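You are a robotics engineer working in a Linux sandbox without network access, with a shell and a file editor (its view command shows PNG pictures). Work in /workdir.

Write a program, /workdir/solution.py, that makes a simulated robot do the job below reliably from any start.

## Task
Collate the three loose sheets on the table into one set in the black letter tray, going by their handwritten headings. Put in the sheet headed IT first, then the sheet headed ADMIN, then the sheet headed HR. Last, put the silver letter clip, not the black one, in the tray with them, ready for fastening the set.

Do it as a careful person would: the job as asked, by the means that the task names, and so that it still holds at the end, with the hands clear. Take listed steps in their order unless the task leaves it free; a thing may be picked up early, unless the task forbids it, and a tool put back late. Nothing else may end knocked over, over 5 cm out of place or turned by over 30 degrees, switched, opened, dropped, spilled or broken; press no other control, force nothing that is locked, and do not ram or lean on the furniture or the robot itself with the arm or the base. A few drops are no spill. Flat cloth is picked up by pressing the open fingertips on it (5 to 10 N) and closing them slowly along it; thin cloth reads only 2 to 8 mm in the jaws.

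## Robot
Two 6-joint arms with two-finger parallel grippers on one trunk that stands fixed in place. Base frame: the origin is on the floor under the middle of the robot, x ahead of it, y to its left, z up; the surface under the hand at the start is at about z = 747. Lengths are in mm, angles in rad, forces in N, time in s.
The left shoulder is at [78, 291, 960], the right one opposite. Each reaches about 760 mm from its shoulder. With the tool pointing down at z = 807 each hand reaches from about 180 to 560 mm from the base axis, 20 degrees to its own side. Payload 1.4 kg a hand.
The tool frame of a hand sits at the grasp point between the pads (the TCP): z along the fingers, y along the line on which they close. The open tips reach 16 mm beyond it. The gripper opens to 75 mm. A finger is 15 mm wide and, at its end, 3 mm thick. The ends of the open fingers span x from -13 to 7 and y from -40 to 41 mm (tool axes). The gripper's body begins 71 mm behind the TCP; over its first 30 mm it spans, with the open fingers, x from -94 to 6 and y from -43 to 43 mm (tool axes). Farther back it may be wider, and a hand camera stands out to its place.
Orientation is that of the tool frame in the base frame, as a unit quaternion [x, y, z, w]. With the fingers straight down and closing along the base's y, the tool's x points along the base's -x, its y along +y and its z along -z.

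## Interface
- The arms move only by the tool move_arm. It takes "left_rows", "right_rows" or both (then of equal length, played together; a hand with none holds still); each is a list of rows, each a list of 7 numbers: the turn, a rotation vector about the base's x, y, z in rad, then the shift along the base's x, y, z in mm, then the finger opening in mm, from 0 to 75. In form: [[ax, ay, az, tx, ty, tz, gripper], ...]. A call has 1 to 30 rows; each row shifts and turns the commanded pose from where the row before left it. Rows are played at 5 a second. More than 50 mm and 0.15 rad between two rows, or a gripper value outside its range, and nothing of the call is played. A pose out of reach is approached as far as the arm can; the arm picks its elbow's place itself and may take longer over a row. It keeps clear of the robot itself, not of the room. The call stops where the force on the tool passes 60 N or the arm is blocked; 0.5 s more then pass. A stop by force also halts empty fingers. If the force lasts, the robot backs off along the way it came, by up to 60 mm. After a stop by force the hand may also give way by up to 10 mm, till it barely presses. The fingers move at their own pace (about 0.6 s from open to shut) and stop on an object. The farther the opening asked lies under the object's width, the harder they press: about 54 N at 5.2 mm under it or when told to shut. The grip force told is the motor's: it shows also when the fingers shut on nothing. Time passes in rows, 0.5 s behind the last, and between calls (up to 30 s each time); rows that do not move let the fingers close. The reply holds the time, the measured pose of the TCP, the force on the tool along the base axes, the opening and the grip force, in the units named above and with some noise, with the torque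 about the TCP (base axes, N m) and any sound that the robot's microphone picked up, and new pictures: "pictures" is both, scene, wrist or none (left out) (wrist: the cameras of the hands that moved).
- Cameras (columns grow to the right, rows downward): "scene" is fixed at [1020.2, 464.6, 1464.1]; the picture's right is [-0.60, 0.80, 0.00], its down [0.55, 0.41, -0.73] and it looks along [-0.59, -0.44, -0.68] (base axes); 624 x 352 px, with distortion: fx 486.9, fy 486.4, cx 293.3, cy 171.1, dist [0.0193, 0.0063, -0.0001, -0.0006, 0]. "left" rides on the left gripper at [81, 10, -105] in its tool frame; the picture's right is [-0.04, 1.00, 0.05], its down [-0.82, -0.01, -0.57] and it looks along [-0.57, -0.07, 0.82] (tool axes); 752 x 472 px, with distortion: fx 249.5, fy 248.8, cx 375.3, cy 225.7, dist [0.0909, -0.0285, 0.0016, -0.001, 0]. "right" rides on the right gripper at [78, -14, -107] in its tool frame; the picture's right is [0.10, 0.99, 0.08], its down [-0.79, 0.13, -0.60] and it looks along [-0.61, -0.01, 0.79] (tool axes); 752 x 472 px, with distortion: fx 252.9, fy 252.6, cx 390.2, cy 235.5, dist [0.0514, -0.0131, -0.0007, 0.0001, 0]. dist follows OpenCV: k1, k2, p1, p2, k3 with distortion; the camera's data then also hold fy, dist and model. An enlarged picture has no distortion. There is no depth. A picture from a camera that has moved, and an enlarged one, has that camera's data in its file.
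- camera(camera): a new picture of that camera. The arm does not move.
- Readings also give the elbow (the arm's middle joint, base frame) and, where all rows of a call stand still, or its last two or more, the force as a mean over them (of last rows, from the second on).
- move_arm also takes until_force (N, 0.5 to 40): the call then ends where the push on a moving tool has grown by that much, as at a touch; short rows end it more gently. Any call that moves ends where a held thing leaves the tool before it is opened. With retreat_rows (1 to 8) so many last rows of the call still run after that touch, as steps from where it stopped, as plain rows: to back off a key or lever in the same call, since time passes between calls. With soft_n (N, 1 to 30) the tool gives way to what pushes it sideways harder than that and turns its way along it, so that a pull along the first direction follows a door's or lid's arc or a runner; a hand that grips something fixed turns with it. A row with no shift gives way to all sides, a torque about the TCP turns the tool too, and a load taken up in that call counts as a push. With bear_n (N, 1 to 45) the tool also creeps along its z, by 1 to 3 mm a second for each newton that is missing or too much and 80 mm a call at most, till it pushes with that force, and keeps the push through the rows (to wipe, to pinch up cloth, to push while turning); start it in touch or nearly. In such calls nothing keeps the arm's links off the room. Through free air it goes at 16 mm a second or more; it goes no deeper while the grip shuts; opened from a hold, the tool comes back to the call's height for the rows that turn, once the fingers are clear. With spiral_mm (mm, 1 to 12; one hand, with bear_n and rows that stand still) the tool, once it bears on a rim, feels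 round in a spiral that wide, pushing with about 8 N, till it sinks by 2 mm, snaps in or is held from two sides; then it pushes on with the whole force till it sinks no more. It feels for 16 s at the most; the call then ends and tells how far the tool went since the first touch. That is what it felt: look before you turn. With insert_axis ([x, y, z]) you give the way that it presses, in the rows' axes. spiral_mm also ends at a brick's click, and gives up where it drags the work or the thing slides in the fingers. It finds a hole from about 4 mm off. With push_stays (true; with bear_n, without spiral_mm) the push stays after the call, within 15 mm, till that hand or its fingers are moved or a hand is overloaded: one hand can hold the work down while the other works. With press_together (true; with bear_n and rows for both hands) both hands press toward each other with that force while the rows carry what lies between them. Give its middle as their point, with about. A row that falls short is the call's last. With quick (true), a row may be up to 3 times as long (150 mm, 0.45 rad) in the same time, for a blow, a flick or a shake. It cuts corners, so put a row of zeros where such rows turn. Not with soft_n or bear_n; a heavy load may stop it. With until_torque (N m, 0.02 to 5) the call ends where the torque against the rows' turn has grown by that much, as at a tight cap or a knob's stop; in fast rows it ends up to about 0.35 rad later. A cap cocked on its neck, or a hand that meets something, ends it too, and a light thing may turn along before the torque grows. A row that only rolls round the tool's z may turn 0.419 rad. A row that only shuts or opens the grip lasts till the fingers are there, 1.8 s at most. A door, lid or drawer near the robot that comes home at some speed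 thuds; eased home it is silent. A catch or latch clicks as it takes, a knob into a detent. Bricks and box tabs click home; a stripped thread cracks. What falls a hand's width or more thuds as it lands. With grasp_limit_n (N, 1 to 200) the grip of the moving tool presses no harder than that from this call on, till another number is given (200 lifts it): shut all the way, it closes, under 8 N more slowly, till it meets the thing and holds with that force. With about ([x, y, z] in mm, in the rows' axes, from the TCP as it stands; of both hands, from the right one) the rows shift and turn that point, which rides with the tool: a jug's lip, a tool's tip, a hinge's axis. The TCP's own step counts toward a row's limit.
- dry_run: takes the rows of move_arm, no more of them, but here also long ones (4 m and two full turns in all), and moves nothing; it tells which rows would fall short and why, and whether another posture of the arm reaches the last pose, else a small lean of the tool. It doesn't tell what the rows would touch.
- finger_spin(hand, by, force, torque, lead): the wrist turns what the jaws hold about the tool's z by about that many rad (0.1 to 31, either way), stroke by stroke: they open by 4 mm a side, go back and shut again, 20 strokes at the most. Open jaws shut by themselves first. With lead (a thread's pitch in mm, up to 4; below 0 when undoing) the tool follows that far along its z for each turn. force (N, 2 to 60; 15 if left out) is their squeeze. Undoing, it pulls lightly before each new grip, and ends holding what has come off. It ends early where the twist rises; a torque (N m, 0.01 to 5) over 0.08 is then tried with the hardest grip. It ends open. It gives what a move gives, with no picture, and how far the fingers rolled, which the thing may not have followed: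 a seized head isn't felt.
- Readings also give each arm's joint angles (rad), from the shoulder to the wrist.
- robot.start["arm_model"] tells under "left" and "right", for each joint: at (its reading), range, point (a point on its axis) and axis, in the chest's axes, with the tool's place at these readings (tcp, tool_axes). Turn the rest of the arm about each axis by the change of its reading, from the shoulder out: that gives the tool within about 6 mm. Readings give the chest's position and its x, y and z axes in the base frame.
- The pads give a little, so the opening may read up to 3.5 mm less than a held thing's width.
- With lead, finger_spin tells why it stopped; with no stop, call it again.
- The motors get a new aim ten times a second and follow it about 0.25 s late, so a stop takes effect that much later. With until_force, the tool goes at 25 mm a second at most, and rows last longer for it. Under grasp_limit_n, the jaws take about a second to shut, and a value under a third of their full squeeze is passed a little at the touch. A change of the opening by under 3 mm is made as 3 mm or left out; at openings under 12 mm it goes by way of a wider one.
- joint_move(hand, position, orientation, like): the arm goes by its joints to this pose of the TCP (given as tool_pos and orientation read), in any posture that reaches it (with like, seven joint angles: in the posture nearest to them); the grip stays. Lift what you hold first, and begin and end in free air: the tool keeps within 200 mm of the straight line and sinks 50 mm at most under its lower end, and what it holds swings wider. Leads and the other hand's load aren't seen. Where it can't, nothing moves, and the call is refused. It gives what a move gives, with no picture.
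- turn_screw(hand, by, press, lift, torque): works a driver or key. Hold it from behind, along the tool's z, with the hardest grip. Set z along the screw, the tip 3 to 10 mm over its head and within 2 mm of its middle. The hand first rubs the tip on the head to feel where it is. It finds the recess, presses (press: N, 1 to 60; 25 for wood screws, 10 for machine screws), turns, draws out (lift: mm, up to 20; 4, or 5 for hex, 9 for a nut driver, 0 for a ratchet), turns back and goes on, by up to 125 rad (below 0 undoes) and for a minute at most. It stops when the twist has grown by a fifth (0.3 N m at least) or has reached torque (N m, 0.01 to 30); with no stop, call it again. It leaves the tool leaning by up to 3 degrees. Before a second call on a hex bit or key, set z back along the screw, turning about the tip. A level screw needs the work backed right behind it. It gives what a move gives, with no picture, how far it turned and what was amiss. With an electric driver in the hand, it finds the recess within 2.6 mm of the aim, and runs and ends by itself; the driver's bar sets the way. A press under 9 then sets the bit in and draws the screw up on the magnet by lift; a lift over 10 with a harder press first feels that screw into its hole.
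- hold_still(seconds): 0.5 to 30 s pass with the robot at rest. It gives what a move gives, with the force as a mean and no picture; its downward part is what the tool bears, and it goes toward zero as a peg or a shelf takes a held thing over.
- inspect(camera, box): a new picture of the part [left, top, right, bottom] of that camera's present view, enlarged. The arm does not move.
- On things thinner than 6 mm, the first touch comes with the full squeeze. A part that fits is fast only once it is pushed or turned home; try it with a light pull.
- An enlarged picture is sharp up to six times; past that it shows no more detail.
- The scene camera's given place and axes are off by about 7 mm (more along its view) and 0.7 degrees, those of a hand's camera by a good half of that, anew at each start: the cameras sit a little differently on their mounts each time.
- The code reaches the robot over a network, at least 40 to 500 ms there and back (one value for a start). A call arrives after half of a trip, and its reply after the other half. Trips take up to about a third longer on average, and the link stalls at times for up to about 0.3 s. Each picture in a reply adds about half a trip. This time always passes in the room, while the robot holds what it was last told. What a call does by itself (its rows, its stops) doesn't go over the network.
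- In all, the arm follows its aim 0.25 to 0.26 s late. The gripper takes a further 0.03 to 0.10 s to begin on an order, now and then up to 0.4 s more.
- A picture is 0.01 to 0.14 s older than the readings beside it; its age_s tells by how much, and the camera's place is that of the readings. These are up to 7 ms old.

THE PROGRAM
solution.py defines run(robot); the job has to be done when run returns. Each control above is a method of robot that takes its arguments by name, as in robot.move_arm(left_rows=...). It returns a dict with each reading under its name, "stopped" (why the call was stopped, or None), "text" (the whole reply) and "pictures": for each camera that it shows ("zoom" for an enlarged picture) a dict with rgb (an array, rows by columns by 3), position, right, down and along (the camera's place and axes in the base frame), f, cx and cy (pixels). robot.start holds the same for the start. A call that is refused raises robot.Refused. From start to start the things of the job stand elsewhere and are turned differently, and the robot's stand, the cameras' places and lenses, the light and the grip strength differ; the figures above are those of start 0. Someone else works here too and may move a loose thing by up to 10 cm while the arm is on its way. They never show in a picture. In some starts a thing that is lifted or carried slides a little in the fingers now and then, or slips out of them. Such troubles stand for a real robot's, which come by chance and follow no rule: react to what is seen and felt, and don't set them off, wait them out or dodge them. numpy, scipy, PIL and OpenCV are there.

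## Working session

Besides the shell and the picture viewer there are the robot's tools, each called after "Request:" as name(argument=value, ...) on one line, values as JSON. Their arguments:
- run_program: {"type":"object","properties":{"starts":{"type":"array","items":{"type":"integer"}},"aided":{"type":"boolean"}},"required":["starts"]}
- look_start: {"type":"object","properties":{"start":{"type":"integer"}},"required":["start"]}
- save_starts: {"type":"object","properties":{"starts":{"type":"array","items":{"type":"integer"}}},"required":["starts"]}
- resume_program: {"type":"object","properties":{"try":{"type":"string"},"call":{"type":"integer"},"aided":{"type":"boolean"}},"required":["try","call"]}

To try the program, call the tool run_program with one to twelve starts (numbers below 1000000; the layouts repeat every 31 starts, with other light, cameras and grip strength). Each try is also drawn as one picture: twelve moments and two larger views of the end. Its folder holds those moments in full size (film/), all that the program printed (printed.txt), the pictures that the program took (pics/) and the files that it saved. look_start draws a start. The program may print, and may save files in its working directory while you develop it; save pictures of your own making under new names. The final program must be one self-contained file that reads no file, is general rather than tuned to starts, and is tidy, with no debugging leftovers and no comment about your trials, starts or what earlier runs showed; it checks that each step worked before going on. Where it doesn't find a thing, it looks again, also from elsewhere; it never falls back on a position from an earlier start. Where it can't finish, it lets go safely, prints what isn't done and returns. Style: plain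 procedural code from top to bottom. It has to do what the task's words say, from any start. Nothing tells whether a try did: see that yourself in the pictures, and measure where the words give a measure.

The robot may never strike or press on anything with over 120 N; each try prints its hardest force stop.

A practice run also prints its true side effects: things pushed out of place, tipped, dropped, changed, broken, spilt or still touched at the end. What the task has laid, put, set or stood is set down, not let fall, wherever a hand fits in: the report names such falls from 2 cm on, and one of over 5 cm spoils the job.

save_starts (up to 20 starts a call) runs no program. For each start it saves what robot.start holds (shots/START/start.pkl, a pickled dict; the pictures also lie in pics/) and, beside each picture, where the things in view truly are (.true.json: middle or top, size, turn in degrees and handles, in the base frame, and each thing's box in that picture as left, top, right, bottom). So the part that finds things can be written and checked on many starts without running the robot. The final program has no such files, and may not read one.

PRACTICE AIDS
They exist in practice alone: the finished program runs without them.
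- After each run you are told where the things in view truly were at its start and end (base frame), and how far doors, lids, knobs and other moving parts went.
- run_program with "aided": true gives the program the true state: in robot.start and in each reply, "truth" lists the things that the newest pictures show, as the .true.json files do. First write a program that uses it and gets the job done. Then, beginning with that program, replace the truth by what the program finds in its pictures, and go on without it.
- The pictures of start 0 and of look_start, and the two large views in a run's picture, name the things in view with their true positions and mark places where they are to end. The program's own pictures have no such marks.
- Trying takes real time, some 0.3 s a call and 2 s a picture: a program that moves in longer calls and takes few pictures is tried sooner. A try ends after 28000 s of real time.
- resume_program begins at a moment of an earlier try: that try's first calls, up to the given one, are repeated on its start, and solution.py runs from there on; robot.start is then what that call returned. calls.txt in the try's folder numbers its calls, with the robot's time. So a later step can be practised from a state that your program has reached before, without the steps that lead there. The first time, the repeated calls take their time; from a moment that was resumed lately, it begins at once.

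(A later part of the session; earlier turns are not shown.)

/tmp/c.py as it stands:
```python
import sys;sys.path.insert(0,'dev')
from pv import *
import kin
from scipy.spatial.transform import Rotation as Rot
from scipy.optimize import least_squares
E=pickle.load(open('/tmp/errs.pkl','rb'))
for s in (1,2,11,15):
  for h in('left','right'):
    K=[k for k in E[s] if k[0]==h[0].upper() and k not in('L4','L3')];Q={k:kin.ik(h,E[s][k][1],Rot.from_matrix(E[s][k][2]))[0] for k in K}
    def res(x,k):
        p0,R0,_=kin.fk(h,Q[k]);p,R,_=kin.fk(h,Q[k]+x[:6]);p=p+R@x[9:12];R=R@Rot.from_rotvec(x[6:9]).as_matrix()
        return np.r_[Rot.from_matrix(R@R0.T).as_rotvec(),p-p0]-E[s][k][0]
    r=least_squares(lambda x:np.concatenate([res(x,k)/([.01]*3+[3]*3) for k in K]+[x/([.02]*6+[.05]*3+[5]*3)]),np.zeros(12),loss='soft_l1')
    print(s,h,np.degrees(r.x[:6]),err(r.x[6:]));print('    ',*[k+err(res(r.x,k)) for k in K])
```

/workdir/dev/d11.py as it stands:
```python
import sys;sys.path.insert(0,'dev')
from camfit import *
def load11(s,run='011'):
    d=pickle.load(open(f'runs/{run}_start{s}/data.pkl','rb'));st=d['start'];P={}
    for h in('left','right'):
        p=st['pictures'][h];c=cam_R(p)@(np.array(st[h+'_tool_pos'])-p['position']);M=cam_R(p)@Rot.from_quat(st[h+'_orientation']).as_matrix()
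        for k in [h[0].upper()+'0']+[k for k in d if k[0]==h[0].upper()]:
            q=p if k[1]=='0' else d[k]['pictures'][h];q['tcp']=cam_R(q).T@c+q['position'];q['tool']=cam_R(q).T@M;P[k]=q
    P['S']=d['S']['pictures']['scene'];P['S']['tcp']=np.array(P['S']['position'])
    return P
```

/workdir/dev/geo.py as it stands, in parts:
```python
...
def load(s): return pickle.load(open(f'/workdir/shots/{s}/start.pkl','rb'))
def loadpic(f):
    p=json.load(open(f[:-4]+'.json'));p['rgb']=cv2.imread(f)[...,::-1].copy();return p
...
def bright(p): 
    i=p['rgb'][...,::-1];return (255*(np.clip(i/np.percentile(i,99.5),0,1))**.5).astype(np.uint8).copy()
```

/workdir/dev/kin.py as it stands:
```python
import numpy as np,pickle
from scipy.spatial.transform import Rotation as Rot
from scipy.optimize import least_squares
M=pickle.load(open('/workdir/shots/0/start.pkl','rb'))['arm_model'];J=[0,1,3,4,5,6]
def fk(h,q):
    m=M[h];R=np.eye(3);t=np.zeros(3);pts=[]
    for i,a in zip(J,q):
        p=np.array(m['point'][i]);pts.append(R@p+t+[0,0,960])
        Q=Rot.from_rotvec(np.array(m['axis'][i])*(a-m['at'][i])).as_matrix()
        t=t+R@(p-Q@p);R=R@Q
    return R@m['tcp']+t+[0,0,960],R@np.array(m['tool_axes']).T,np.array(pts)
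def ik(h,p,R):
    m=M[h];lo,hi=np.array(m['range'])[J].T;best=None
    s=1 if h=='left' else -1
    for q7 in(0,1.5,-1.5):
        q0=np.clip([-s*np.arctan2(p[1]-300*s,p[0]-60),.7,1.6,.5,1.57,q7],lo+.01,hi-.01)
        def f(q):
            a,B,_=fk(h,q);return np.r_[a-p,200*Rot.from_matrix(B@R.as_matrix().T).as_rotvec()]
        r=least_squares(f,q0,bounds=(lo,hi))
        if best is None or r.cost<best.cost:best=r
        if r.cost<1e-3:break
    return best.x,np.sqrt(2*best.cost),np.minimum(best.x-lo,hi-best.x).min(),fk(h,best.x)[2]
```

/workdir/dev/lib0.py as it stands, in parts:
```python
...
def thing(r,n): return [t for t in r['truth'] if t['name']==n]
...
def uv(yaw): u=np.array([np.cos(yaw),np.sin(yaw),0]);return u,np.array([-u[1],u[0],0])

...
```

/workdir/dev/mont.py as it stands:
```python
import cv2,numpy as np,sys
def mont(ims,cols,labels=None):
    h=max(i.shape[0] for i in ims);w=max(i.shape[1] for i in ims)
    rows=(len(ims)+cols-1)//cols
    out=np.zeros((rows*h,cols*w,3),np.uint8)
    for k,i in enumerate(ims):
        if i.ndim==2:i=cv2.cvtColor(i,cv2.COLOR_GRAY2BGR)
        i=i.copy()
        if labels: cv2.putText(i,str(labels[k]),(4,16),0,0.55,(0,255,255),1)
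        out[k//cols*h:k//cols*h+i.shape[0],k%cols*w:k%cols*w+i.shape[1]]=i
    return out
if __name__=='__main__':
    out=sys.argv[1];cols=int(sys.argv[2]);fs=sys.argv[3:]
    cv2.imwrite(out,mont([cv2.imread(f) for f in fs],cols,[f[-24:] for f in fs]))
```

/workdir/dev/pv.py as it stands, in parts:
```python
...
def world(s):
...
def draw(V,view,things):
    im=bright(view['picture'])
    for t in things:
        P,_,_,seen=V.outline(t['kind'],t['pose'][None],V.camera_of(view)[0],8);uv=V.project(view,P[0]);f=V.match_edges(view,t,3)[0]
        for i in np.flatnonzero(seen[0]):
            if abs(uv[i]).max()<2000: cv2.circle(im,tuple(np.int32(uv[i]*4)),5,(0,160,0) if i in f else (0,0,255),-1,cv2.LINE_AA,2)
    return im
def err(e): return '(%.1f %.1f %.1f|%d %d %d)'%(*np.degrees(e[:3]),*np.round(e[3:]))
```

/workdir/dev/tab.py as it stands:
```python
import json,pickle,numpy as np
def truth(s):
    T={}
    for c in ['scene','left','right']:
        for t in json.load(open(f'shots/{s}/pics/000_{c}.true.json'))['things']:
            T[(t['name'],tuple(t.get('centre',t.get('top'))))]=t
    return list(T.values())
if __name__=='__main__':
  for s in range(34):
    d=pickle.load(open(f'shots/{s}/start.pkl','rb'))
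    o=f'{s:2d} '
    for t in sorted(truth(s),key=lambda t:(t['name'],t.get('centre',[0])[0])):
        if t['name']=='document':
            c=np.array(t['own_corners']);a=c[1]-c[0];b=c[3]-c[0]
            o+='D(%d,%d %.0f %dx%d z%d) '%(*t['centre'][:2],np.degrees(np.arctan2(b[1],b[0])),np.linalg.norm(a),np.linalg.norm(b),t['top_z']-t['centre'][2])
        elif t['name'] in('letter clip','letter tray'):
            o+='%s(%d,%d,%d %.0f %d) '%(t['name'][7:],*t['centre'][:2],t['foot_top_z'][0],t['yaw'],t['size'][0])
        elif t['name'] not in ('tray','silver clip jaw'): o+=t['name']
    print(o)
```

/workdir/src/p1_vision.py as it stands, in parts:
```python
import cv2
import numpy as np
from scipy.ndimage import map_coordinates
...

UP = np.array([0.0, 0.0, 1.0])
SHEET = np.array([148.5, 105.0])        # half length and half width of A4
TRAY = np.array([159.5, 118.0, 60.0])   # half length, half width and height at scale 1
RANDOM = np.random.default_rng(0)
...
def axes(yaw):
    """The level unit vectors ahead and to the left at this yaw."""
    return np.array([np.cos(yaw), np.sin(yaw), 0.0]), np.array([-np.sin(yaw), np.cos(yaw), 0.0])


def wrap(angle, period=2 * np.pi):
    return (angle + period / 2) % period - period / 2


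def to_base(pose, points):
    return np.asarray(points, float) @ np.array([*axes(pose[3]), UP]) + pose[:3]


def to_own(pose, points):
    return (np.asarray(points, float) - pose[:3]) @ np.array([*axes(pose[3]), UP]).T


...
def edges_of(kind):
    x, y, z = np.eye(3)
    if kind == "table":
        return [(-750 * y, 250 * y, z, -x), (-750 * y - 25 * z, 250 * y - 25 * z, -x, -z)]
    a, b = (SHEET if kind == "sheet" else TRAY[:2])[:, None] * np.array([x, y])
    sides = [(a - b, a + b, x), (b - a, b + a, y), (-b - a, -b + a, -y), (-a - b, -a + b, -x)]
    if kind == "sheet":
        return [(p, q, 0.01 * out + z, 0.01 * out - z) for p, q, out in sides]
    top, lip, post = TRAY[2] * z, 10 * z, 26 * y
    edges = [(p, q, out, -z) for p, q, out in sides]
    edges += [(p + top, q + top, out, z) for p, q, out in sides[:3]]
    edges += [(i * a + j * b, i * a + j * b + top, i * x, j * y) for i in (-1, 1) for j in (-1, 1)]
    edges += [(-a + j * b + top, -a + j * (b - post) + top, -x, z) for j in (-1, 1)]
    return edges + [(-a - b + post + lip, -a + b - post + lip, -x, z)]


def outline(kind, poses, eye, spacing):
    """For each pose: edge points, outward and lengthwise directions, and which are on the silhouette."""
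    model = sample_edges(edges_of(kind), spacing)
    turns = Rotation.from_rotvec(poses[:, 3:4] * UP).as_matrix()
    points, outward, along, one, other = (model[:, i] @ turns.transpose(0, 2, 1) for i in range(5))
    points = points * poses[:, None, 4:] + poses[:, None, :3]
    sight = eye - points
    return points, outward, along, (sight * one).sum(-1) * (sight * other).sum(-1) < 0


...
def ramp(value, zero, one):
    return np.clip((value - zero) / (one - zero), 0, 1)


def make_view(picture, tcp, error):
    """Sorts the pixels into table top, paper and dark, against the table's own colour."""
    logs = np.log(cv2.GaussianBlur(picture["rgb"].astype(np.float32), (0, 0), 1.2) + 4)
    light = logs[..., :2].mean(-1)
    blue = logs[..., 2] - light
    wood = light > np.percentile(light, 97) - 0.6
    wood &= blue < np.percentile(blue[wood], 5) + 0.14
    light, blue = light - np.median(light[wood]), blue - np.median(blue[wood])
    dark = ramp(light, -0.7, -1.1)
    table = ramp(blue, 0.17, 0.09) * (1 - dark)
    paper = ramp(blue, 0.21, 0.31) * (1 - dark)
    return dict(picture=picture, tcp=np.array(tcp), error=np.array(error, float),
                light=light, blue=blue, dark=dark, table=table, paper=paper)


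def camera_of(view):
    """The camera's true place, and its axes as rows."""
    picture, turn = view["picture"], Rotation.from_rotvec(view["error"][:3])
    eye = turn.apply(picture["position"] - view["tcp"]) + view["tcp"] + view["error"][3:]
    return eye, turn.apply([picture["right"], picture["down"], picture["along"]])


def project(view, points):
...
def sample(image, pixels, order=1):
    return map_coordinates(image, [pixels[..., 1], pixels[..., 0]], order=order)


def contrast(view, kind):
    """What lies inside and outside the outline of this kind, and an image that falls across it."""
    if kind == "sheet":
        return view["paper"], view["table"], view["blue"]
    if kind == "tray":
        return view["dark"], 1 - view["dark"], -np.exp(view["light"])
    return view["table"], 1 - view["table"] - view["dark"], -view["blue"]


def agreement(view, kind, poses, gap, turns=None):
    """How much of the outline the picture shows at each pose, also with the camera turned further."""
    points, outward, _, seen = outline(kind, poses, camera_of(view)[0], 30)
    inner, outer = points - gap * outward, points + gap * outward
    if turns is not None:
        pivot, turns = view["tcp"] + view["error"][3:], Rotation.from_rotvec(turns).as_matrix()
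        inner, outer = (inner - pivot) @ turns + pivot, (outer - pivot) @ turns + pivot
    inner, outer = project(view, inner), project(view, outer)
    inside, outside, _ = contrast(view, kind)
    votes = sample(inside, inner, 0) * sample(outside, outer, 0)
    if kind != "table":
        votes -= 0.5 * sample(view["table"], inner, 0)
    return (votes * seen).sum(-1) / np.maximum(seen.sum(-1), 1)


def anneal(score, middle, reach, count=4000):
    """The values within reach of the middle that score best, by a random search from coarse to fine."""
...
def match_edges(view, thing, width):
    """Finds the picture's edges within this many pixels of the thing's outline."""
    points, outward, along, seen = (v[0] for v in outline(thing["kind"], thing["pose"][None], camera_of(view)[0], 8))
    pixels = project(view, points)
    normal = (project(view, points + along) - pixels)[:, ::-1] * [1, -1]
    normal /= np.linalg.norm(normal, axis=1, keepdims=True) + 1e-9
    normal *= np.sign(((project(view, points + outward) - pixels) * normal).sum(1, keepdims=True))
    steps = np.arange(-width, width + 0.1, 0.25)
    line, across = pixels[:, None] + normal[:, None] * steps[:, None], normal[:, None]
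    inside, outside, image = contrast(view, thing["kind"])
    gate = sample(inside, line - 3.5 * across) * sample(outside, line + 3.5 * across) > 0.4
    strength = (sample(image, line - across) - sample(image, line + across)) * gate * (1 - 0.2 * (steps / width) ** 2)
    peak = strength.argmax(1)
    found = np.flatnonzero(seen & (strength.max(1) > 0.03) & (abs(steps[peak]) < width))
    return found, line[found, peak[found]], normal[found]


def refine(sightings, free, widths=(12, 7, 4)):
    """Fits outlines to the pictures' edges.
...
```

View /workdir/v/a.png

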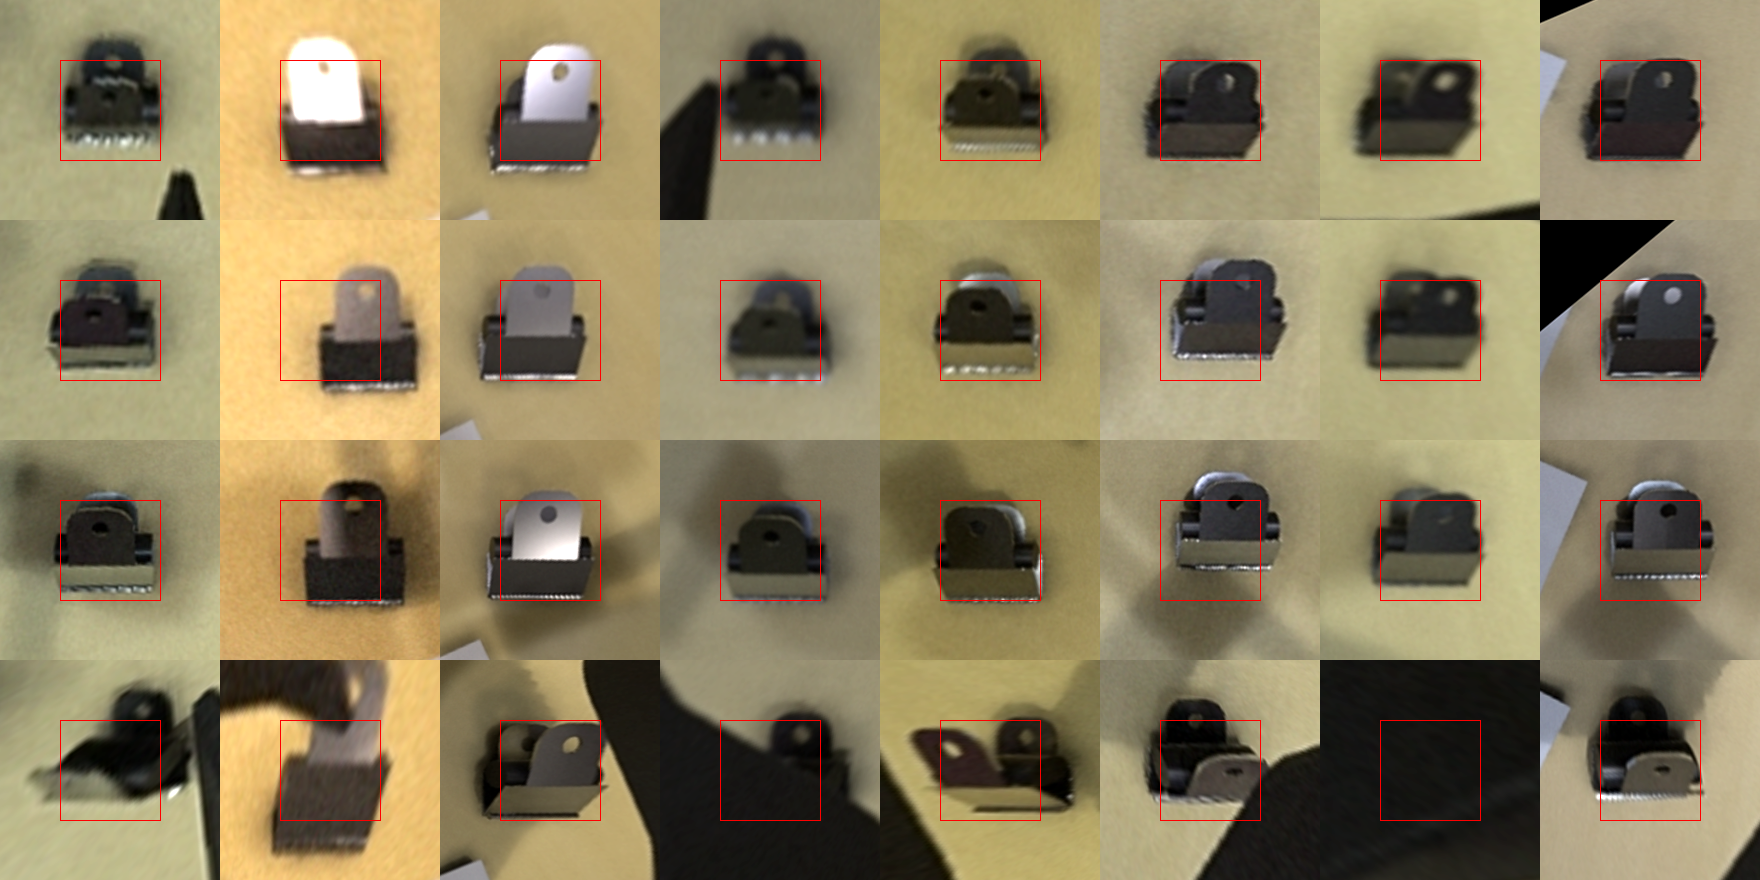

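```bash
cd /workdir && cat > /tmp/b4.py <<'EOF'
import sys;sys.path.insert(0,'dev')
from pv import *
import p1_vision as V
from geo import loadpic
E=pickle.load(open('/tmp/errs.pkl','rb'));ims=[]
def rect(v,sh):
    X,Y=np.meshgrid(np.arange(160,-160,-.6),np.arange(115,-115,-.6),indexing='ij');uv=V.project(v,V.to_base(sh['pose'],np.stack([X,Y,X*0],-1))).astype(np.float32)
    return cv2.remap(bright(v['picture']),uv[...,0],uv[...,1],cv2.INTER_CUBIC)
for s,k,i in((0,'L0',0),(15,'L0',0),(1,'R2',1),(9,'R2',1)):
    P=load11(s);tray,S,table,clip=world(s)
    ims.append(rect(V.make_view(P[k],P[k]['tcp'],E[s][k][0]),S[i]))
import glob
p=loadpic(sorted(glob.glob('runs/010_start13/pics/*scene.png'))[-1]);v=V.make_view(p,p['position'],np.zeros(6))
ims.append(rect(v,dict(pose=np.array([492,115,761,np.radians(45),1]))))
cv2.imwrite('v/a.png',mont(ims,5,['']*32))
# table thickness
P=load11(9);tray,S,table,clip=world(9);table['pose'][:3]+=V.axes(table['pose'][3])[0]*2.7
v=V.make_view(P['R5'],P['R5']['tcp'],np.r_[E[9]['R4'][0]]);V.refine([(v,S[1:]+[tray])],[(v['error'],v['error'].copy(),[.03]*3+[3]*3)])
print(err(v['error']),V.project(v,V.to_base(table['pose'],[[0,-170,-t] for t in(0,20,25,30,35,40)])).tolist())
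EOF
python3 /tmp/b4.py
```

```text
(0.2 1.7 -1.7|8 -9 -2) [[362.7983076060053, 28.83376254335198], [338.7066910085088, 23.191024462498433], [332.8703486164708, 21.82096690077742], [327.10587994523235, 20.46719017911076], [321.4120346780015, 19.129723470771438], [315.787628098718, 17.808601848710055]]
```

View /workdir/v/a.png

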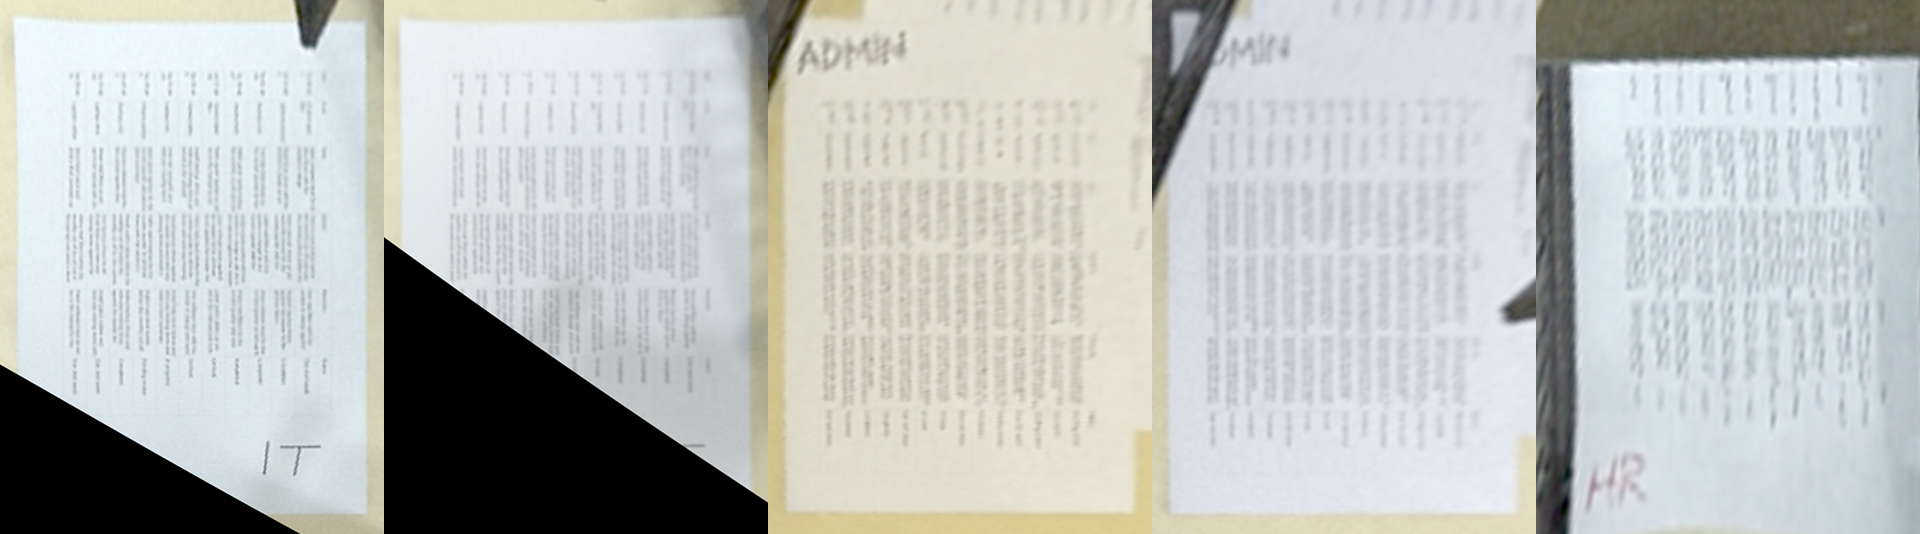

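```bash
cd /workdir && python3 - <<'EOF'
s=open('src/p1_vision.py').read()
s=s.replace("TRAY = np.array([159.5, 118.0, 60.0])","TRAY = np.array([158.5, 118.0, 57.0])").replace("25 * z","20 * z")
a=s.index("    top, lip, post =");b=s.index("def outline")
s=s[:a]+'''    top, lip, post, foot = TRAY[2] * z, 3 * x + 11 * z, 32 * y, 0.965
    edges = [(p + top, q + top, out, z) for p, q, out in sides[:3]]
    edges += [(p * foot, q * foot, out, -z) for p, q, out in sides]
    return edges + [(-a - b + post + lip, -a + b - post + lip, -x, z)]


'''+s[b:]
s=s.replace("dark = ramp(light, -0.7, -1.1)","dark = ramp(light, -0.85, -1.25)")
s=s.replace("    found = np.flatnonzero(seen &","    if thing[\"kind\"] == \"tray\":\n        seen &= outward[:, 2] > 0       # its foot is lost in its shadow\n    found = np.flatnonzero(seen &")
open('src/p1_vision.py','w').write(s)
EOF
sed -i "s/if s==1: cv2.*/if s in(9,15): ims+=[cv2.resize(draw(V,views[k],th),None,fx=.85,fy=.85) for k in('R5','R6','L6')];cv2.imwrite('v\/a.png',mont(ims,3,['']*6))/; s/^out={}/out={};ims=[]/; s/    for h in 'LR': print.*/    pass/" /tmp/a.py; python3 /tmp/a.py; python3 /tmp/c.py | grep -A1 right
```

```text
0 [279.4  -1.7   0. ] -0.1 1.0 13
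1 [278.6  -7.4   0. ] 0.0 0.997 15
2 [278.3  43.9   0. ] 0.0 1.001 15
8 [278.8  -2.9   0. ] -0.0 0.999 17
9 [278.2   4.5   0. ] 0.0 1.0 16
11 [278.6  12.7   0. ] -0.1 1.002 14
15 [278.1 -13.5   0. ] -0.0 1.0 17
21 [278.6  46.3   0. ] 0.0 1.0 16
1 right [-0.5  0.8 -1.   2.6 -0.6  0.3] (-0.1 -0.1 2.9|-8 -2 1)
     R0(0.5 0.1 -0.0|-3 -3 -2) R1(0.2 -0.2 0.1|-2 4 0) R2(-0.0 -0.1 -0.2|-1 2 0) R3(-0.0 -0.1 -0.2|-1 0 -2) R4(-0.3 -0.2 0.1|0 -7 -3) R5(-0.5 0.5 0.2|-12 -17 2) R6(0.5 -0.1 0.1|0 0 0)
--
2 right [ 1.3 -0.1  0.1 -0.6  2.  -0.1] (0.3 -0.5 -0.4|-1 0 3)
     R0(-0.2 0.6 0.2|-1 -2 6) R1(0.7 -0.2 0.4|1 -1 -1) R2(0.4 -0.2 0.2|1 1 -1) R3(0.4 -0.2 -0.1|-1 -1 -2) R4(-0.2 0.1 0.4|2 2 0) R5(-0.0 0.7 0.1|-12 -8 6) R6(0.3 0.6 -0.1|2 -1 0)
--
11 right [ 2.1 -0.1  0.1 -2.   3.1 -0.2] (0.1 -0.6 -2.9|2 3 -2)
     R0(-0.1 -0.2 0.3|0 -5 1) R1(0.3 -0.2 0.3|0 -2 -1) R2(0.4 -0.3 0.2|1 0 -2) R3(0.1 0.1 0.1|2 -1 -1) R4(-0.0 0.3 0.3|5 7 1) R5(0.3 1.1 0.2|-4 -6 5) R6(0.0 0.7 -0.1|2 -1 1)
--
15 right [ 0.   1.5 -2.2  5.5 -0.8 -0.5] (-0.2 -0.1 -3.1|-15 -7 2)
     R0(0.3 -0.1 0.1|-2 -2 -3) R1(0.1 -0.1 0.0|-2 7 0) R2(-0.0 -0.1 -0.3|-1 4 1) R3(-0.2 -0.1 -0.2|-2 -1 -3) R4(-0.3 -0.6 0.2|-3 -4 -6) R5(-0.5 0.5 0.4|-10 -16 2) R6(0.9 0.1 0.1|2 1 2)
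```

View /workdir/v/a.png

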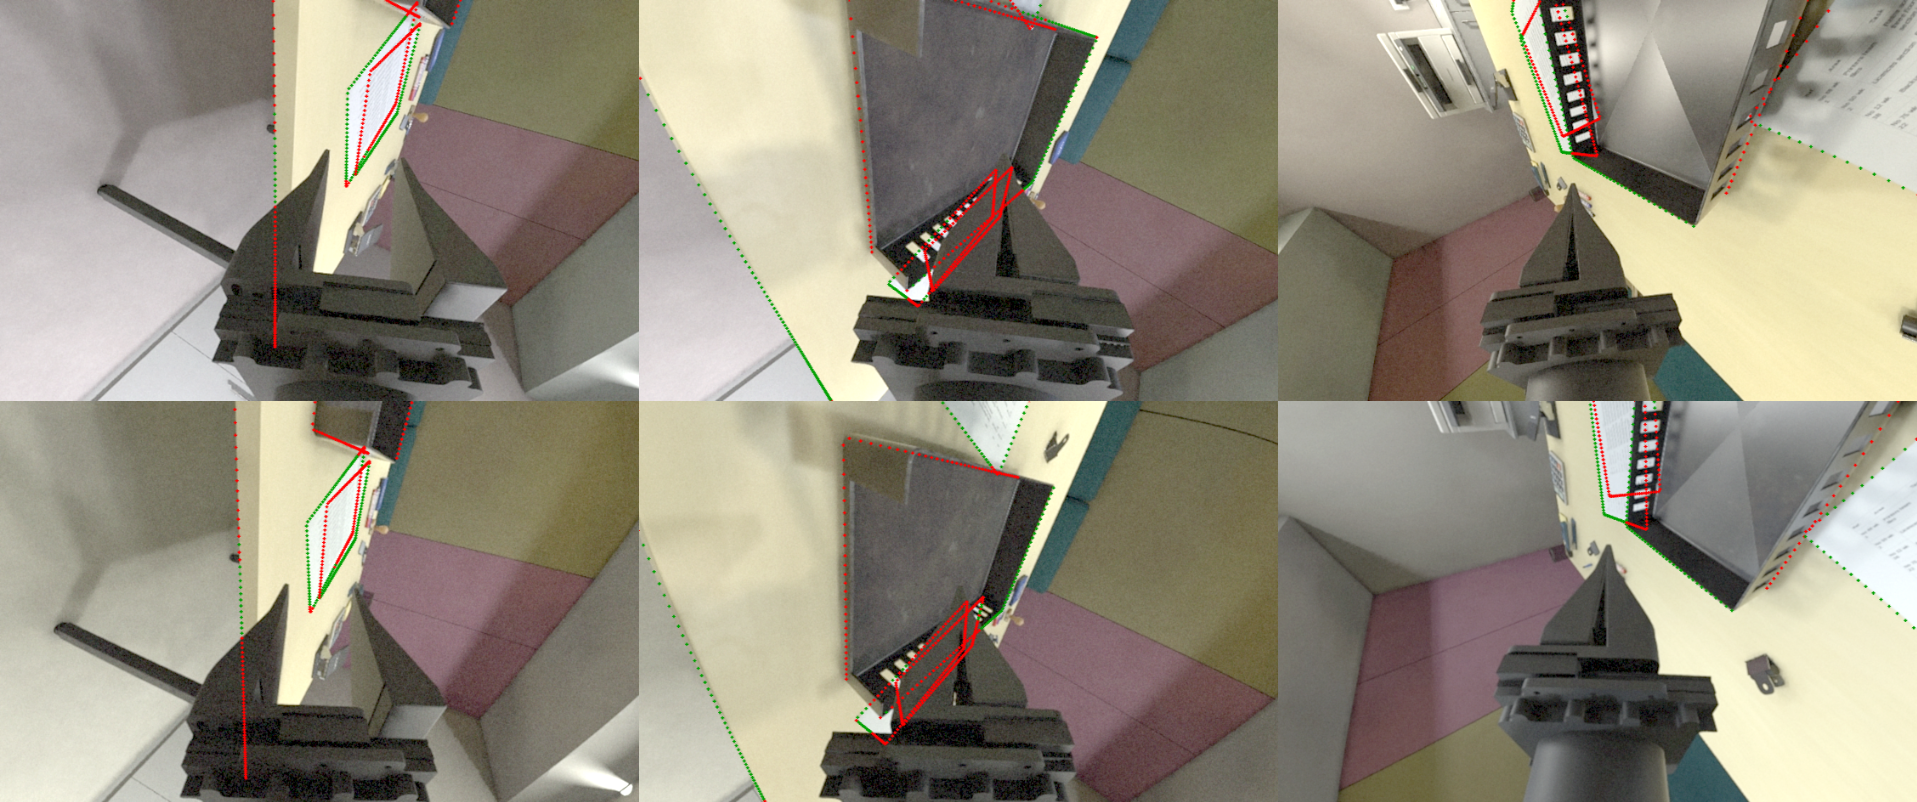

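```bash
cd /workdir && cat > /tmp/c2.py <<'EOF'
import sys;sys.path.insert(0,'dev')
from pv import *
from scipy.spatial.transform import Rotation as Rot
from scipy.optimize import least_squares
E=pickle.load(open('/tmp/errs.pkl','rb'));A={}
for s in E:
  for h in('left','right'):
    K=[k for k in E[s] if k[0]==h[0].upper() and k not in('L4',)]
    def res(x,k):
        e,p,R=E[s][k];Z=Rot.from_rotvec([0,0,np.arctan2(p[1]-(300 if h=='left' else -300),p[0]-60)]).as_matrix()
        return np.r_[Z@x[:3]+R@x[3:6],Z@x[6:9]+R@x[9:]]-e
    r=least_squares(lambda x:np.concatenate([res(x,k)/([.01]*3+[3]*3) for k in K]+[x/([.05]*6+[8]*6)]),np.zeros(12),loss='soft_l1')
    for k in K:A.setdefault(k,[]).append(res(r.x,k))
for k,a in A.items(): print(k,'mean',err(np.mean(a,0)),'sd',err(np.std(a,0)))
for s in E: print(s,*[k+err(E[s][k][0]) for k in('R3','R4','R5','R6')])
EOF
python3 /tmp/c2.py; grep '^r' runs/011_start15/log.txt | cut -c1-120
```

```text
L0 mean (-0.1 0.1 -0.1|0 0 0) sd (0.1 0.2 0.1|2 3 2)
L1 mean (0.2 -0.1 0.0|-1 -1 0) sd (0.2 0.1 0.1|1 1 1)
L2 mean (-0.4 0.1 -0.1|1 0 0) sd (0.3 0.1 0.2|2 5 3)
L3 mean (0.1 0.2 0.0|1 1 0) sd (0.1 0.2 0.1|1 4 1)
L5 mean (0.0 0.1 0.3|-3 0 -1) sd (1.1 0.2 0.5|5 1 4)
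L6 mean (-0.2 -0.0 0.2|1 0 0) sd (0.5 0.0 0.8|2 1 7)
R0 mean (0.1 0.5 0.1|-2 -3 -1) sd (0.3 0.3 0.5|1 3 5)
R1 mean (0.4 -0.0 0.1|1 3 0) sd (0.2 0.1 0.1|1 3 1)
R2 mean (0.1 -0.1 -0.2|2 2 0) sd (0.1 0.1 0.2|1 1 1)
R3 mean (0.1 0.1 -0.2|0 -1 -4) sd (0.2 0.1 0.3|1 3 3)
R4 mean (-0.5 -0.1 0.2|0 0 1) sd (0.1 0.2 0.6|2 1 2)
R5 mean (-1.2 0.7 0.2|-11 -10 3) sd (1.0 0.9 0.4|5 3 5)
R6 mean (0.3 0.1 -0.0|-2 2 5) sd (0.6 0.1 0.8|2 1 6)
0 R3(-0.3 0.7 4.0|11 0 0) R4(-2.2 0.2 2.7|1 -9 -8) R5(-1.5 -2.5 0.9|20 6 -10) R6(-3.7 -1.1 2.2|7 -8 -12)
1 R3(0.6 2.7 -3.5|3 -1 3) R4(2.8 3.5 -2.5|0 -4 -5) R5(5.0 2.5 -2.1|17 10 -1) R6(-0.0 3.7 -1.9|6 -8 -9)
2 R3(-2.3 -1.4 1.5|4 2 0) R4(-2.0 -0.8 -0.5|2 4 -2) R5(-2.4 -0.1 0.7|15 12 -12) R6(-1.2 -2.0 -0.6|-1 4 0)
8 R3(1.7 2.5 1.9|7 1 -8) R4(1.1 1.3 2.4|3 -5 -11) R5(2.8 -2.6 0.2|25 12 -4) R6(-2.5 1.0 2.8|8 -6 -18)
9 R3(-1.0 2.0 0.9|14 5 -1) R4(-0.7 2.2 -0.0|7 -10 -8) R5(1.1 1.0 0.0|24 10 -9) R6(-2.8 0.5 -0.0|13 -8 -14)
11 R3(-3.1 -3.3 4.7|2 7 2) R4(-4.2 -3.9 1.5|-2 9 4) R5(-5.7 -3.8 1.7|7 14 -9) R6(-1.7 -5.5 0.6|-4 9 8)
15 R3(-0.1 4.7 4.0|4 -2 4) R4(-1.8 3.9 2.9|-2 -9 -13) R5(1.4 0.6 1.2|18 10 -10) R6(-5.5 1.3 2.5|5 -11 -24)
21 R3(-0.7 3.7 -1.9|6 1 -4) R4(0.2 4.3 -1.9|9 -9 -16) R5(3.0 4.7 -1.4|19 11 -7) R6(-2.8 3.3 -1.1|16 -8 -20)
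r go [ 380 -350 1020] e [-2.7 -0.2 -0. ] dr [-0.   0.1  0.1] F [-4  2 -3] w 74.9 0.0 
r go [ 370  -30 1080] e [ 11.2 -31.7  -2.6] dr [ 2.5 -2.1 -5.7] F [-1 -1 -1] w 74.9 0.0 
r go [ 500 -170 1100] e [-54.4  40.3 -14.5] dr [ 0.8 -1.2  6.7] F [-5 -3 -6] w 74.9 0.0 
r go [ 420 -280 1060] e [-68.7  34.3 -21.3] dr [0.7 3.7 6.3] F [4 2 3] w 74.9 0.1 
r go [ 699 -162  850] e [-69.8  32.4 -16.2] dr [-0.2 -3.3  6.9] F [-10  -2   3] w 0.0 40.4 
r go [ 499 -347  870] e [-70.3  35.1 -26.9] dr [-0.5 -3.8  5.1] F [ 1  0 -2] w 39.9 0.0 
r go [ 491 -127  960] e [-71.4  32.8 -27.4] dr [-0.8 -4.4  5.4] F [ 2 -1 -4] w 39.9 0.0 
r go [397  -6 910] e [-67.4  34.7 -17.5] dr [-0.  -4.9  6.2] F [-1 -2  4] w 0.0 43.9 
```

```bash
cd /workdir
python3 - <<'EOF'
s=open('src/p1_vision.py').read()
s=s.replace('''        return [(-750 * y, 250 * y, z, -x), (-750 * y - 20 * z, 250 * y - 20 * z, -x, -z)]''','''        return [(-700 * y, 200 * y, z - 0.01 * x, -z - 0.01 * x)]''')
s=s.replace('''def contrast(view, kind):''','''def contrast(view, kind, pose):''')
s=s.replace('''    return view["table"], 1 - view["table"] - view["dark"], -view["blue"]''','''    if to_own(pose, camera_of(view)[0])[0] < -60:       # the table's shaded front face shows
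        return view["table"], 1 - view["dark"], view["light"]
    return view["table"], 1 - view["table"] - view["dark"], -view["blue"]''')
s=s.replace('''    inside, outside, _ = contrast(view, kind)
    votes = sample(inside, inner, 0) * sample(outside, outer, 0)
    if kind != "table":
        votes -= 0.5 * sample(view["table"], inner, 0)
''','''    if kind == "table":
        votes = sample(view["table"], inner, 0) * sample(1 - view["table"] - view["dark"], outer, 0)
    else:
        inside, outside, _ = contrast(view, kind, poses[0])
        votes = sample(inside, inner, 0) * sample(outside, outer, 0) - 0.5 * sample(view["table"], inner, 0)
''')
s=s.replace('contrast(view, thing["kind"])','contrast(view, thing["kind"], thing["pose"])')
open('src/p1_vision.py','w').write(s)
EOF
cat > src/p2_find.py <<'EOF'


# ---------------------------------------------------------------- finding things

LOOSE = np.array([40, 40, 0, 0.3, 0])           # spread of a thing that may have moved
NEW_ERROR = np.array([0.06] * 3 + [8.0] * 3)    # spread of the hand's error in a new posture
OLD_ERROR = np.array([0.015] * 3 + [3.0] * 3)   # and near a posture where it is known


def shown(view, thing):
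    """The share of the thing's outline that the picture shows."""
    return agreement(view, thing["kind"], thing["pose"][None], 6)[0]


def search(view, kind, middle, reach, count=4000):
    pose = anneal(lambda poses, gap: agreement(view, kind, poses, gap), np.array(middle, float), reach, count)
    return dict(kind=kind, pose=pose)


def aim_view(view, things):
    """Turns the view's camera until the things lie where the picture shows them."""
    def score(turns, gap):
        return sum(agreement(view, thing["kind"], thing["pose"][None], gap, turns) for thing in things)
    view["error"][:3] += anneal(score, np.zeros(3), [0.2] * 3, 3000)


def region(view, corners):
    """The mask of the pixels that the hull of these corners covers."""
    steps = np.linspace(0, 1, 12)[:, None, None, None]
    pixels = project(view, (corners[:, None] * steps + corners * (1 - steps)).reshape(-1, 3))
    mask = np.zeros(view["light"].shape, np.uint8)
    cv2.fillConvexPoly(mask, cv2.convexHull(np.int32(np.clip(pixels, -3000, 3000))), 1)
    return mask > 0


def corners_of(pose, half, heights=(0,)):
    return to_base(pose, [(i * half[0], j * half[1], z) for i in (-1, 1) for j in (-1, 1) for z in heights])


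def tray_region(view, tray):
    size = TRAY * tray["pose"][4] + 4
    return region(view, corners_of(tray["pose"], size, (0, size[2])))


def find_sheets(view, world, side):
    """The sheets on the table to this side of the tray, also those that lie partly under others."""
    table, sign = world["table"]["pose"], 1 if side == "left" else -1
    middle = to_base(table, [330, to_own(table, world["tray"]["pose"][:3])[1] + sign * 330, 0])
    rest = dict(view, paper=view["paper"] * ~tray_region(view, world["tray"]))
    sheets = []
    for _ in range(3):
        sheet = search(rest, "sheet", [*middle, table[3], 1], [270, 210, 0, np.pi / 2, 0], 12000)
        if shown(rest, sheet) < 0.18:
            break
        refine([(view, [sheet])], [(sheet["pose"], sheet["pose"].copy(), LOOSE)])
        sheet["pose"][3] = table[3] + wrap(sheet["pose"][3] - table[3], np.pi)
        rest["paper"] = rest["paper"] * ~region(view, corners_of(sheet["pose"], SHEET + 6))
        sheets.append(sheet)
    return sheets


def flatten(view, image, pose, half, step, height=0):
    """The image as seen from straight above a pose: rows run toward its near end, columns to its right."""
    x, y = np.meshgrid(np.arange(half[0], -half[0], -step), np.arange(half[1], -half[1], -step), indexing="ij")
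    pixels = project(view, to_base(pose, np.stack([x, y, 0 * x + height], -1))).astype(np.float32)
    return cv2.remap(image, pixels, None, cv2.INTER_LINEAR)


# ---------------------------------------------------------------- headings

STROKES = {     # block capitals, one unit high
    "A": [[(0, 0), (0.35, 1), (0.7, 0)], [(0.12, 0.35), (0.58, 0.35)]],
    "D": [[(0, 0), (0, 1), (0.35, 0.92), (0.6, 0.65), (0.6, 0.35), (0.35, 0.08), (0, 0)]],
    "H": [[(0, 0), (0, 1)], [(0.55, 0), (0.55, 1)], [(0, 0.5), (0.55, 0.5)]],
    "I": [[(0, 0), (0, 1)]],
    "M": [[(0, 0), (0.05, 1), (0.38, 0.4), (0.7, 1), (0.75, 0)]],
    "N": [[(0, 0), (0, 1), (0.55, 0), (0.55, 1)]],
    "R": [[(0, 0), (0, 1), (0.4, 1), (0.58, 0.85), (0.5, 0.62), (0, 0.48), (0.6, 0)]],
    "T": [[(0, 1), (1, 1)], [(0.5, 1), (0.5, 0)]],
}


def write_word(word, height, stretch, slant, rise):
    """The word in one of many hands, at a pixel a millimetre."""
    strokes, left = [], 0
    for letter in word:
        strokes += [np.array(stroke) + [left, 0] for stroke in STROKES[letter]]
        left = np.vstack(strokes)[:, 0].max() + 0.2
    strokes = [stroke @ [[stretch, -rise * stretch], [slant, -1]] * height for stroke in strokes]
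    low, high = np.vstack(strokes).min(0) - 6, np.vstack(strokes).max(0) + 6
    image = np.zeros(np.int32(high - low)[::-1], np.uint8)
    cv2.polylines(image, [np.int32((stroke - low) * 16) for stroke in strokes], False, 255, 1, cv2.LINE_AA, 4)
    return cv2.GaussianBlur(image.astype(np.float32), (0, 0), 1.5)


def ink_of(view, pose):
    """How much darker than the paper round it each square millimetre of the sheet is."""
    page = flatten(view, view["picture"]["rgb"][..., 1:].mean(-1).astype(np.float32), pose, SHEET - 2, 0.5)
    page = cv2.resize(page, None, fx=0.5, fy=0.5, interpolation=cv2.INTER_AREA) + 1
    blank = cv2.medianBlur(np.uint8(np.clip(page, 1, 255)), 15).astype(np.float32)
    lit = cv2.erode(np.uint8(blank > 0.45 * np.percentile(blank, 80)), np.ones((7, 7)))
    return np.float32(ramp(1 - page / blank, 0.03, 0.2) * lit)


def heading_scores(view, pose):
    """How well each heading matches the writing at either end of the sheet, either way up."""
    ink = cv2.GaussianBlur(np.pad(ink_of(view, pose), 12), (0, 0), 1.5)
    ink += RANDOM.normal(0, 0.02, ink.shape).astype(np.float32)     # blank paper matches nothing
    ends = [ink[:68], ink[-68:], ink[:68][::-1, ::-1].copy(), ink[-68:][::-1, ::-1].copy()]
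    hands = list(itertools.product((18, 21, 24, 28), (0.75, 0.85, 0.97, 1.1, 1.25), (0, 0.25), (-0.12, 0, 0.12)))
    return {word: max(cv2.matchTemplate(end, written, cv2.TM_CCOEFF_NORMED).max()
                      for written in (write_word(word, *hand) for hand in hands) for end in ends)
            for word in HEADINGS}


def lead(scores, word):
    """By how much this word matches better than the others."""
    return scores[word] - max(score for other, score in scores.items() if other != word)


# ---------------------------------------------------------------- the clip
# Its own x runs from the jaws to the handles. Polished metal takes on any colour, so its edges are matched.

def clip_edges():
    x, y, z = np.eye(3)
    lines = [[(-24, -25, 2), (-24, 25, 2), (-8, 25, 17), (-8, -25, 17), (-24, -25, 2)],
             [(-8, 24, 12), (6, 24, 10), (6, 17, 10)], [(-8, -24, 12), (6, -24, 10), (6, -17, 10)],
             [(-8, 17, 17), (12, 17, 25), (19, 12, 28), (22, 4, 29), (22, -4, 29), (19, -12, 28), (12, -17, 25), (-8, -17, 17)]]
    edges = []
    for line in lines:
        for start, end in zip(np.array(line[:-1]), np.array(line[1:])):
            edges.append((start, end, np.cross(end - start, z), np.zeros(3)))
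    return edges


def clip_agreement(view, poses, gap):
    points, across, along, _ = outline("clip", poses, camera_of(view)[0], 4)
    votes = 0
    for direction, weight in ((across, 1.0), (along, -0.5)):
        one, other = project(view, points - gap * direction), project(view, points + gap * direction)
        step = np.hypot(sample(view["light"], one) - sample(view["light"], other),
                        sample(view["blue"], one) - sample(view["blue"], other))
        votes = votes + weight * np.tanh(step / 0.3)
    return votes.mean(-1)


def fit_clip(view, middle, reach):
    pose = anneal(lambda poses, gap: clip_agreement(view, poses, 1.5 + gap / 8), np.array(middle, float), reach, 6000)
    face = flatten(view, np.exp(view["light"]), pose, (20, 16), 1, 17)
    return dict(kind="clip", pose=pose, fit=clip_agreement(view, pose[None], 2)[0], shine=np.percentile(face, 90))


def find_clips(view, world, middle, half):
    """The clip-sized things round a place on the table, each with how well the clip's shape fits."""
    ground = np.maximum(view["table"], tray_region(view, world["tray"]))
    for sheet in world["sheets"]["left"] + world["sheets"]["right"]:
        ground = np.maximum(ground, region(view, corners_of(sheet["pose"], SHEET + 5)) * (1 - view["dark"]))
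    area = np.array([*middle[:2], world["table"]["pose"][2], 0, 1])
    blobs = np.uint8(flatten(view, np.float32(ground), area, (half, half), 2, 10) < 0.5)
    _, _, boxes, middles = cv2.connectedComponentsWithStats(cv2.morphologyEx(blobs, cv2.MORPH_OPEN, np.ones((4, 4))))
    clips = []
    for (_, _, width, height, size), (column, row) in zip(boxes[1:], middles[1:]):
        if 500 < 4 * size < 5000 and 2 * max(width, height) < 100:
            place = to_base(area, [half - 2 * row, half - 2 * column, 0])
            clips.append(fit_clip(view, [*place, 0, 1], [15, 15, 0, np.pi, 0]))
    return clips
EOF
python3 - <<'EOF'
s=open('/workdir/src/p1_vision.py').read()
s=s.replace("import cv2\n",'''"""Collates three sheets in the letter tray by their headings and adds the silver clip."""
import itertools

import cv2
''',1).replace("UP = np.array",'HEADINGS = ("IT", "ADMIN", "HR")\nUP = np.array',1)
s=s.replace('''    if kind == "table":
        return [(-700''','''    if kind == "clip":
        return clip_edges()
    if kind == "table":
        return [(-700''')
open('/workdir/src/p1_vision.py','w').write(s)
EOF
cat > dev/sol.py <<'EOF'
import glob
exec(compile(''.join(open(f).read() for f in sorted(glob.glob('/workdir/src/p*.py'))),'solution.py','exec'))
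EOF
cat > /tmp/k.py <<'EOF'
import sys;sys.path.insert(0,'dev')
from pv import *
import sol as V
E=pickle.load(open('/tmp/errs.pkl','rb'));ims=[]
for k in('L1','L3','L4'):
  for s in E:
    P=load11(s);tray,S,table,clip=world(s);clip['pose'][3]+=np.pi/2
    v=V.make_view(P[k],P[k]['tcp'],E[s]['L3' if k=='L4' else k][0]);t0=time.time()
    W=dict(tray=tray,table=table,sheets=dict(left=S[:1],right=S[1:]))
    C=V.find_clips(v,W,[480,420],220)
    print(k,s,*['%s %d fit %.2f sh %.2f;'%(V.to_own(clip['pose'],c['pose'][:3])[:2],np.degrees(V.wrap(c['pose'][3]-clip['pose'][3])),c['fit'],c['shine']) for c in C],round(time.time()-t0,1))
    if not C: continue
    c=max(C,key=lambda c:c['fit']);uv=V.project(v,V.outline('clip',c['pose'][None],0,4)[0][0]);m=uv.mean(0);z=150/np.ptp(uv,axis=0).max()
    im=cv2.warpAffine(bright(P[k]),np.array([[z,0,110-z*m[0]],[0,z,110-z*m[1]]]),(220,220),flags=cv2.INTER_CUBIC)
    for q in (uv-m)*z+110: cv2.circle(im,tuple(np.int32(q)),1,(0,0,255),-1)
    ims.append(im)
cv2.imwrite('v/a.png',mont(ims,8,['']*32))
EOF
python3 /tmp/k.py
```

```text
L1 0 [5.7 1.1] 2 fit 0.61 sh 0.80; 0.8
L1 1 [-1.4 -0.8] 0 fit 0.66 sh 1.48; 0.8
L1 2 [-0.   1.6] 1 fit 0.62 sh 1.32; [-194.9  158.9] 100 fit 0.26 sh 0.73; 1.5
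L1 8 0.0
L1 9 [ 4.2 -0.4] 3 fit 0.61 sh 0.72; 0.8
L1 11 [0.8 3.7] 0 fit 0.61 sh 0.39; 0.8
L1 15 [1.5 8.3] 0 fit 0.62 sh 0.36; 0.8
L1 21 [0.5 2. ] 0 fit 0.59 sh 0.35; 0.8
L3 0 [-139.9  106.4] 84 fit 0.31 sh 0.84; [ 2.1 -0.9] 2 fit 0.56 sh 0.56; 1.5
L3 1 [200.9 244. ] 96 fit 0.31 sh 0.71; [ 0.3 -1.2] 1 fit 0.67 sh 0.61; 1.5
L3 2 [ -71.4 -279.3] -9 fit 0.33 sh 0.72; [ 183.6 -144.5] -116 fit 0.34 sh 0.36; [-0.1  0.5] 0 fit 0.66 sh 0.70; 2.4
L3 8 [-41.4 197.5] -51 fit 0.32 sh 0.27; [ 4.8 -0. ] 4 fit 0.58 sh 0.71; 1.5
L3 9 [ 74.2 336.9] -84 fit 0.31 sh 0.21; [2.8 1.1] 1 fit 0.60 sh 0.67; 1.4
L3 11 [-341.2   -1.1] 21 fit 0.33 sh 0.26; [1.6 0.2] 0 fit 0.66 sh 0.35; 1.4
L3 15 [-210.   -11.1] 42 fit 0.32 sh 0.24; [0.6 4. ] -1 fit 0.56 sh 0.46; 1.4
L3 21 [-350.6   -6.3] -101 fit 0.39 sh 0.42; [1.6 0.7] 0 fit 0.68 sh 0.44; 1.5
L4 0 [-115.1  125.6] -37 fit 0.32 sh 0.24; [ 4.6 -0.1] 0 fit 0.57 sh 0.59; 1.4
L4 1 [0.3 1.6] 0 fit 0.71 sh 0.49; 0.7
L4 2 [-0.6  0.9] 0 fit 0.67 sh 1.38; 0.7
L4 8 [-61.3 169.5] -157 fit 0.32 sh 0.43; [4.4 0.6] 1 fit 0.60 sh 0.70; 1.5
L4 9 [0.6 0.5] 0 fit 0.67 sh 0.43; 0.8
L4 11 [ 8.2 -0.4] -1 fit 0.57 sh 0.54; 0.7
L4 15 [-171.6  -29.3] 39 fit 0.31 sh 0.25; [2.  2.3] -1 fit 0.62 sh 0.48; 1.5
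L4 21 [ 8.4 -1.4] 1 fit 0.61 sh 0.50; 0.7
```

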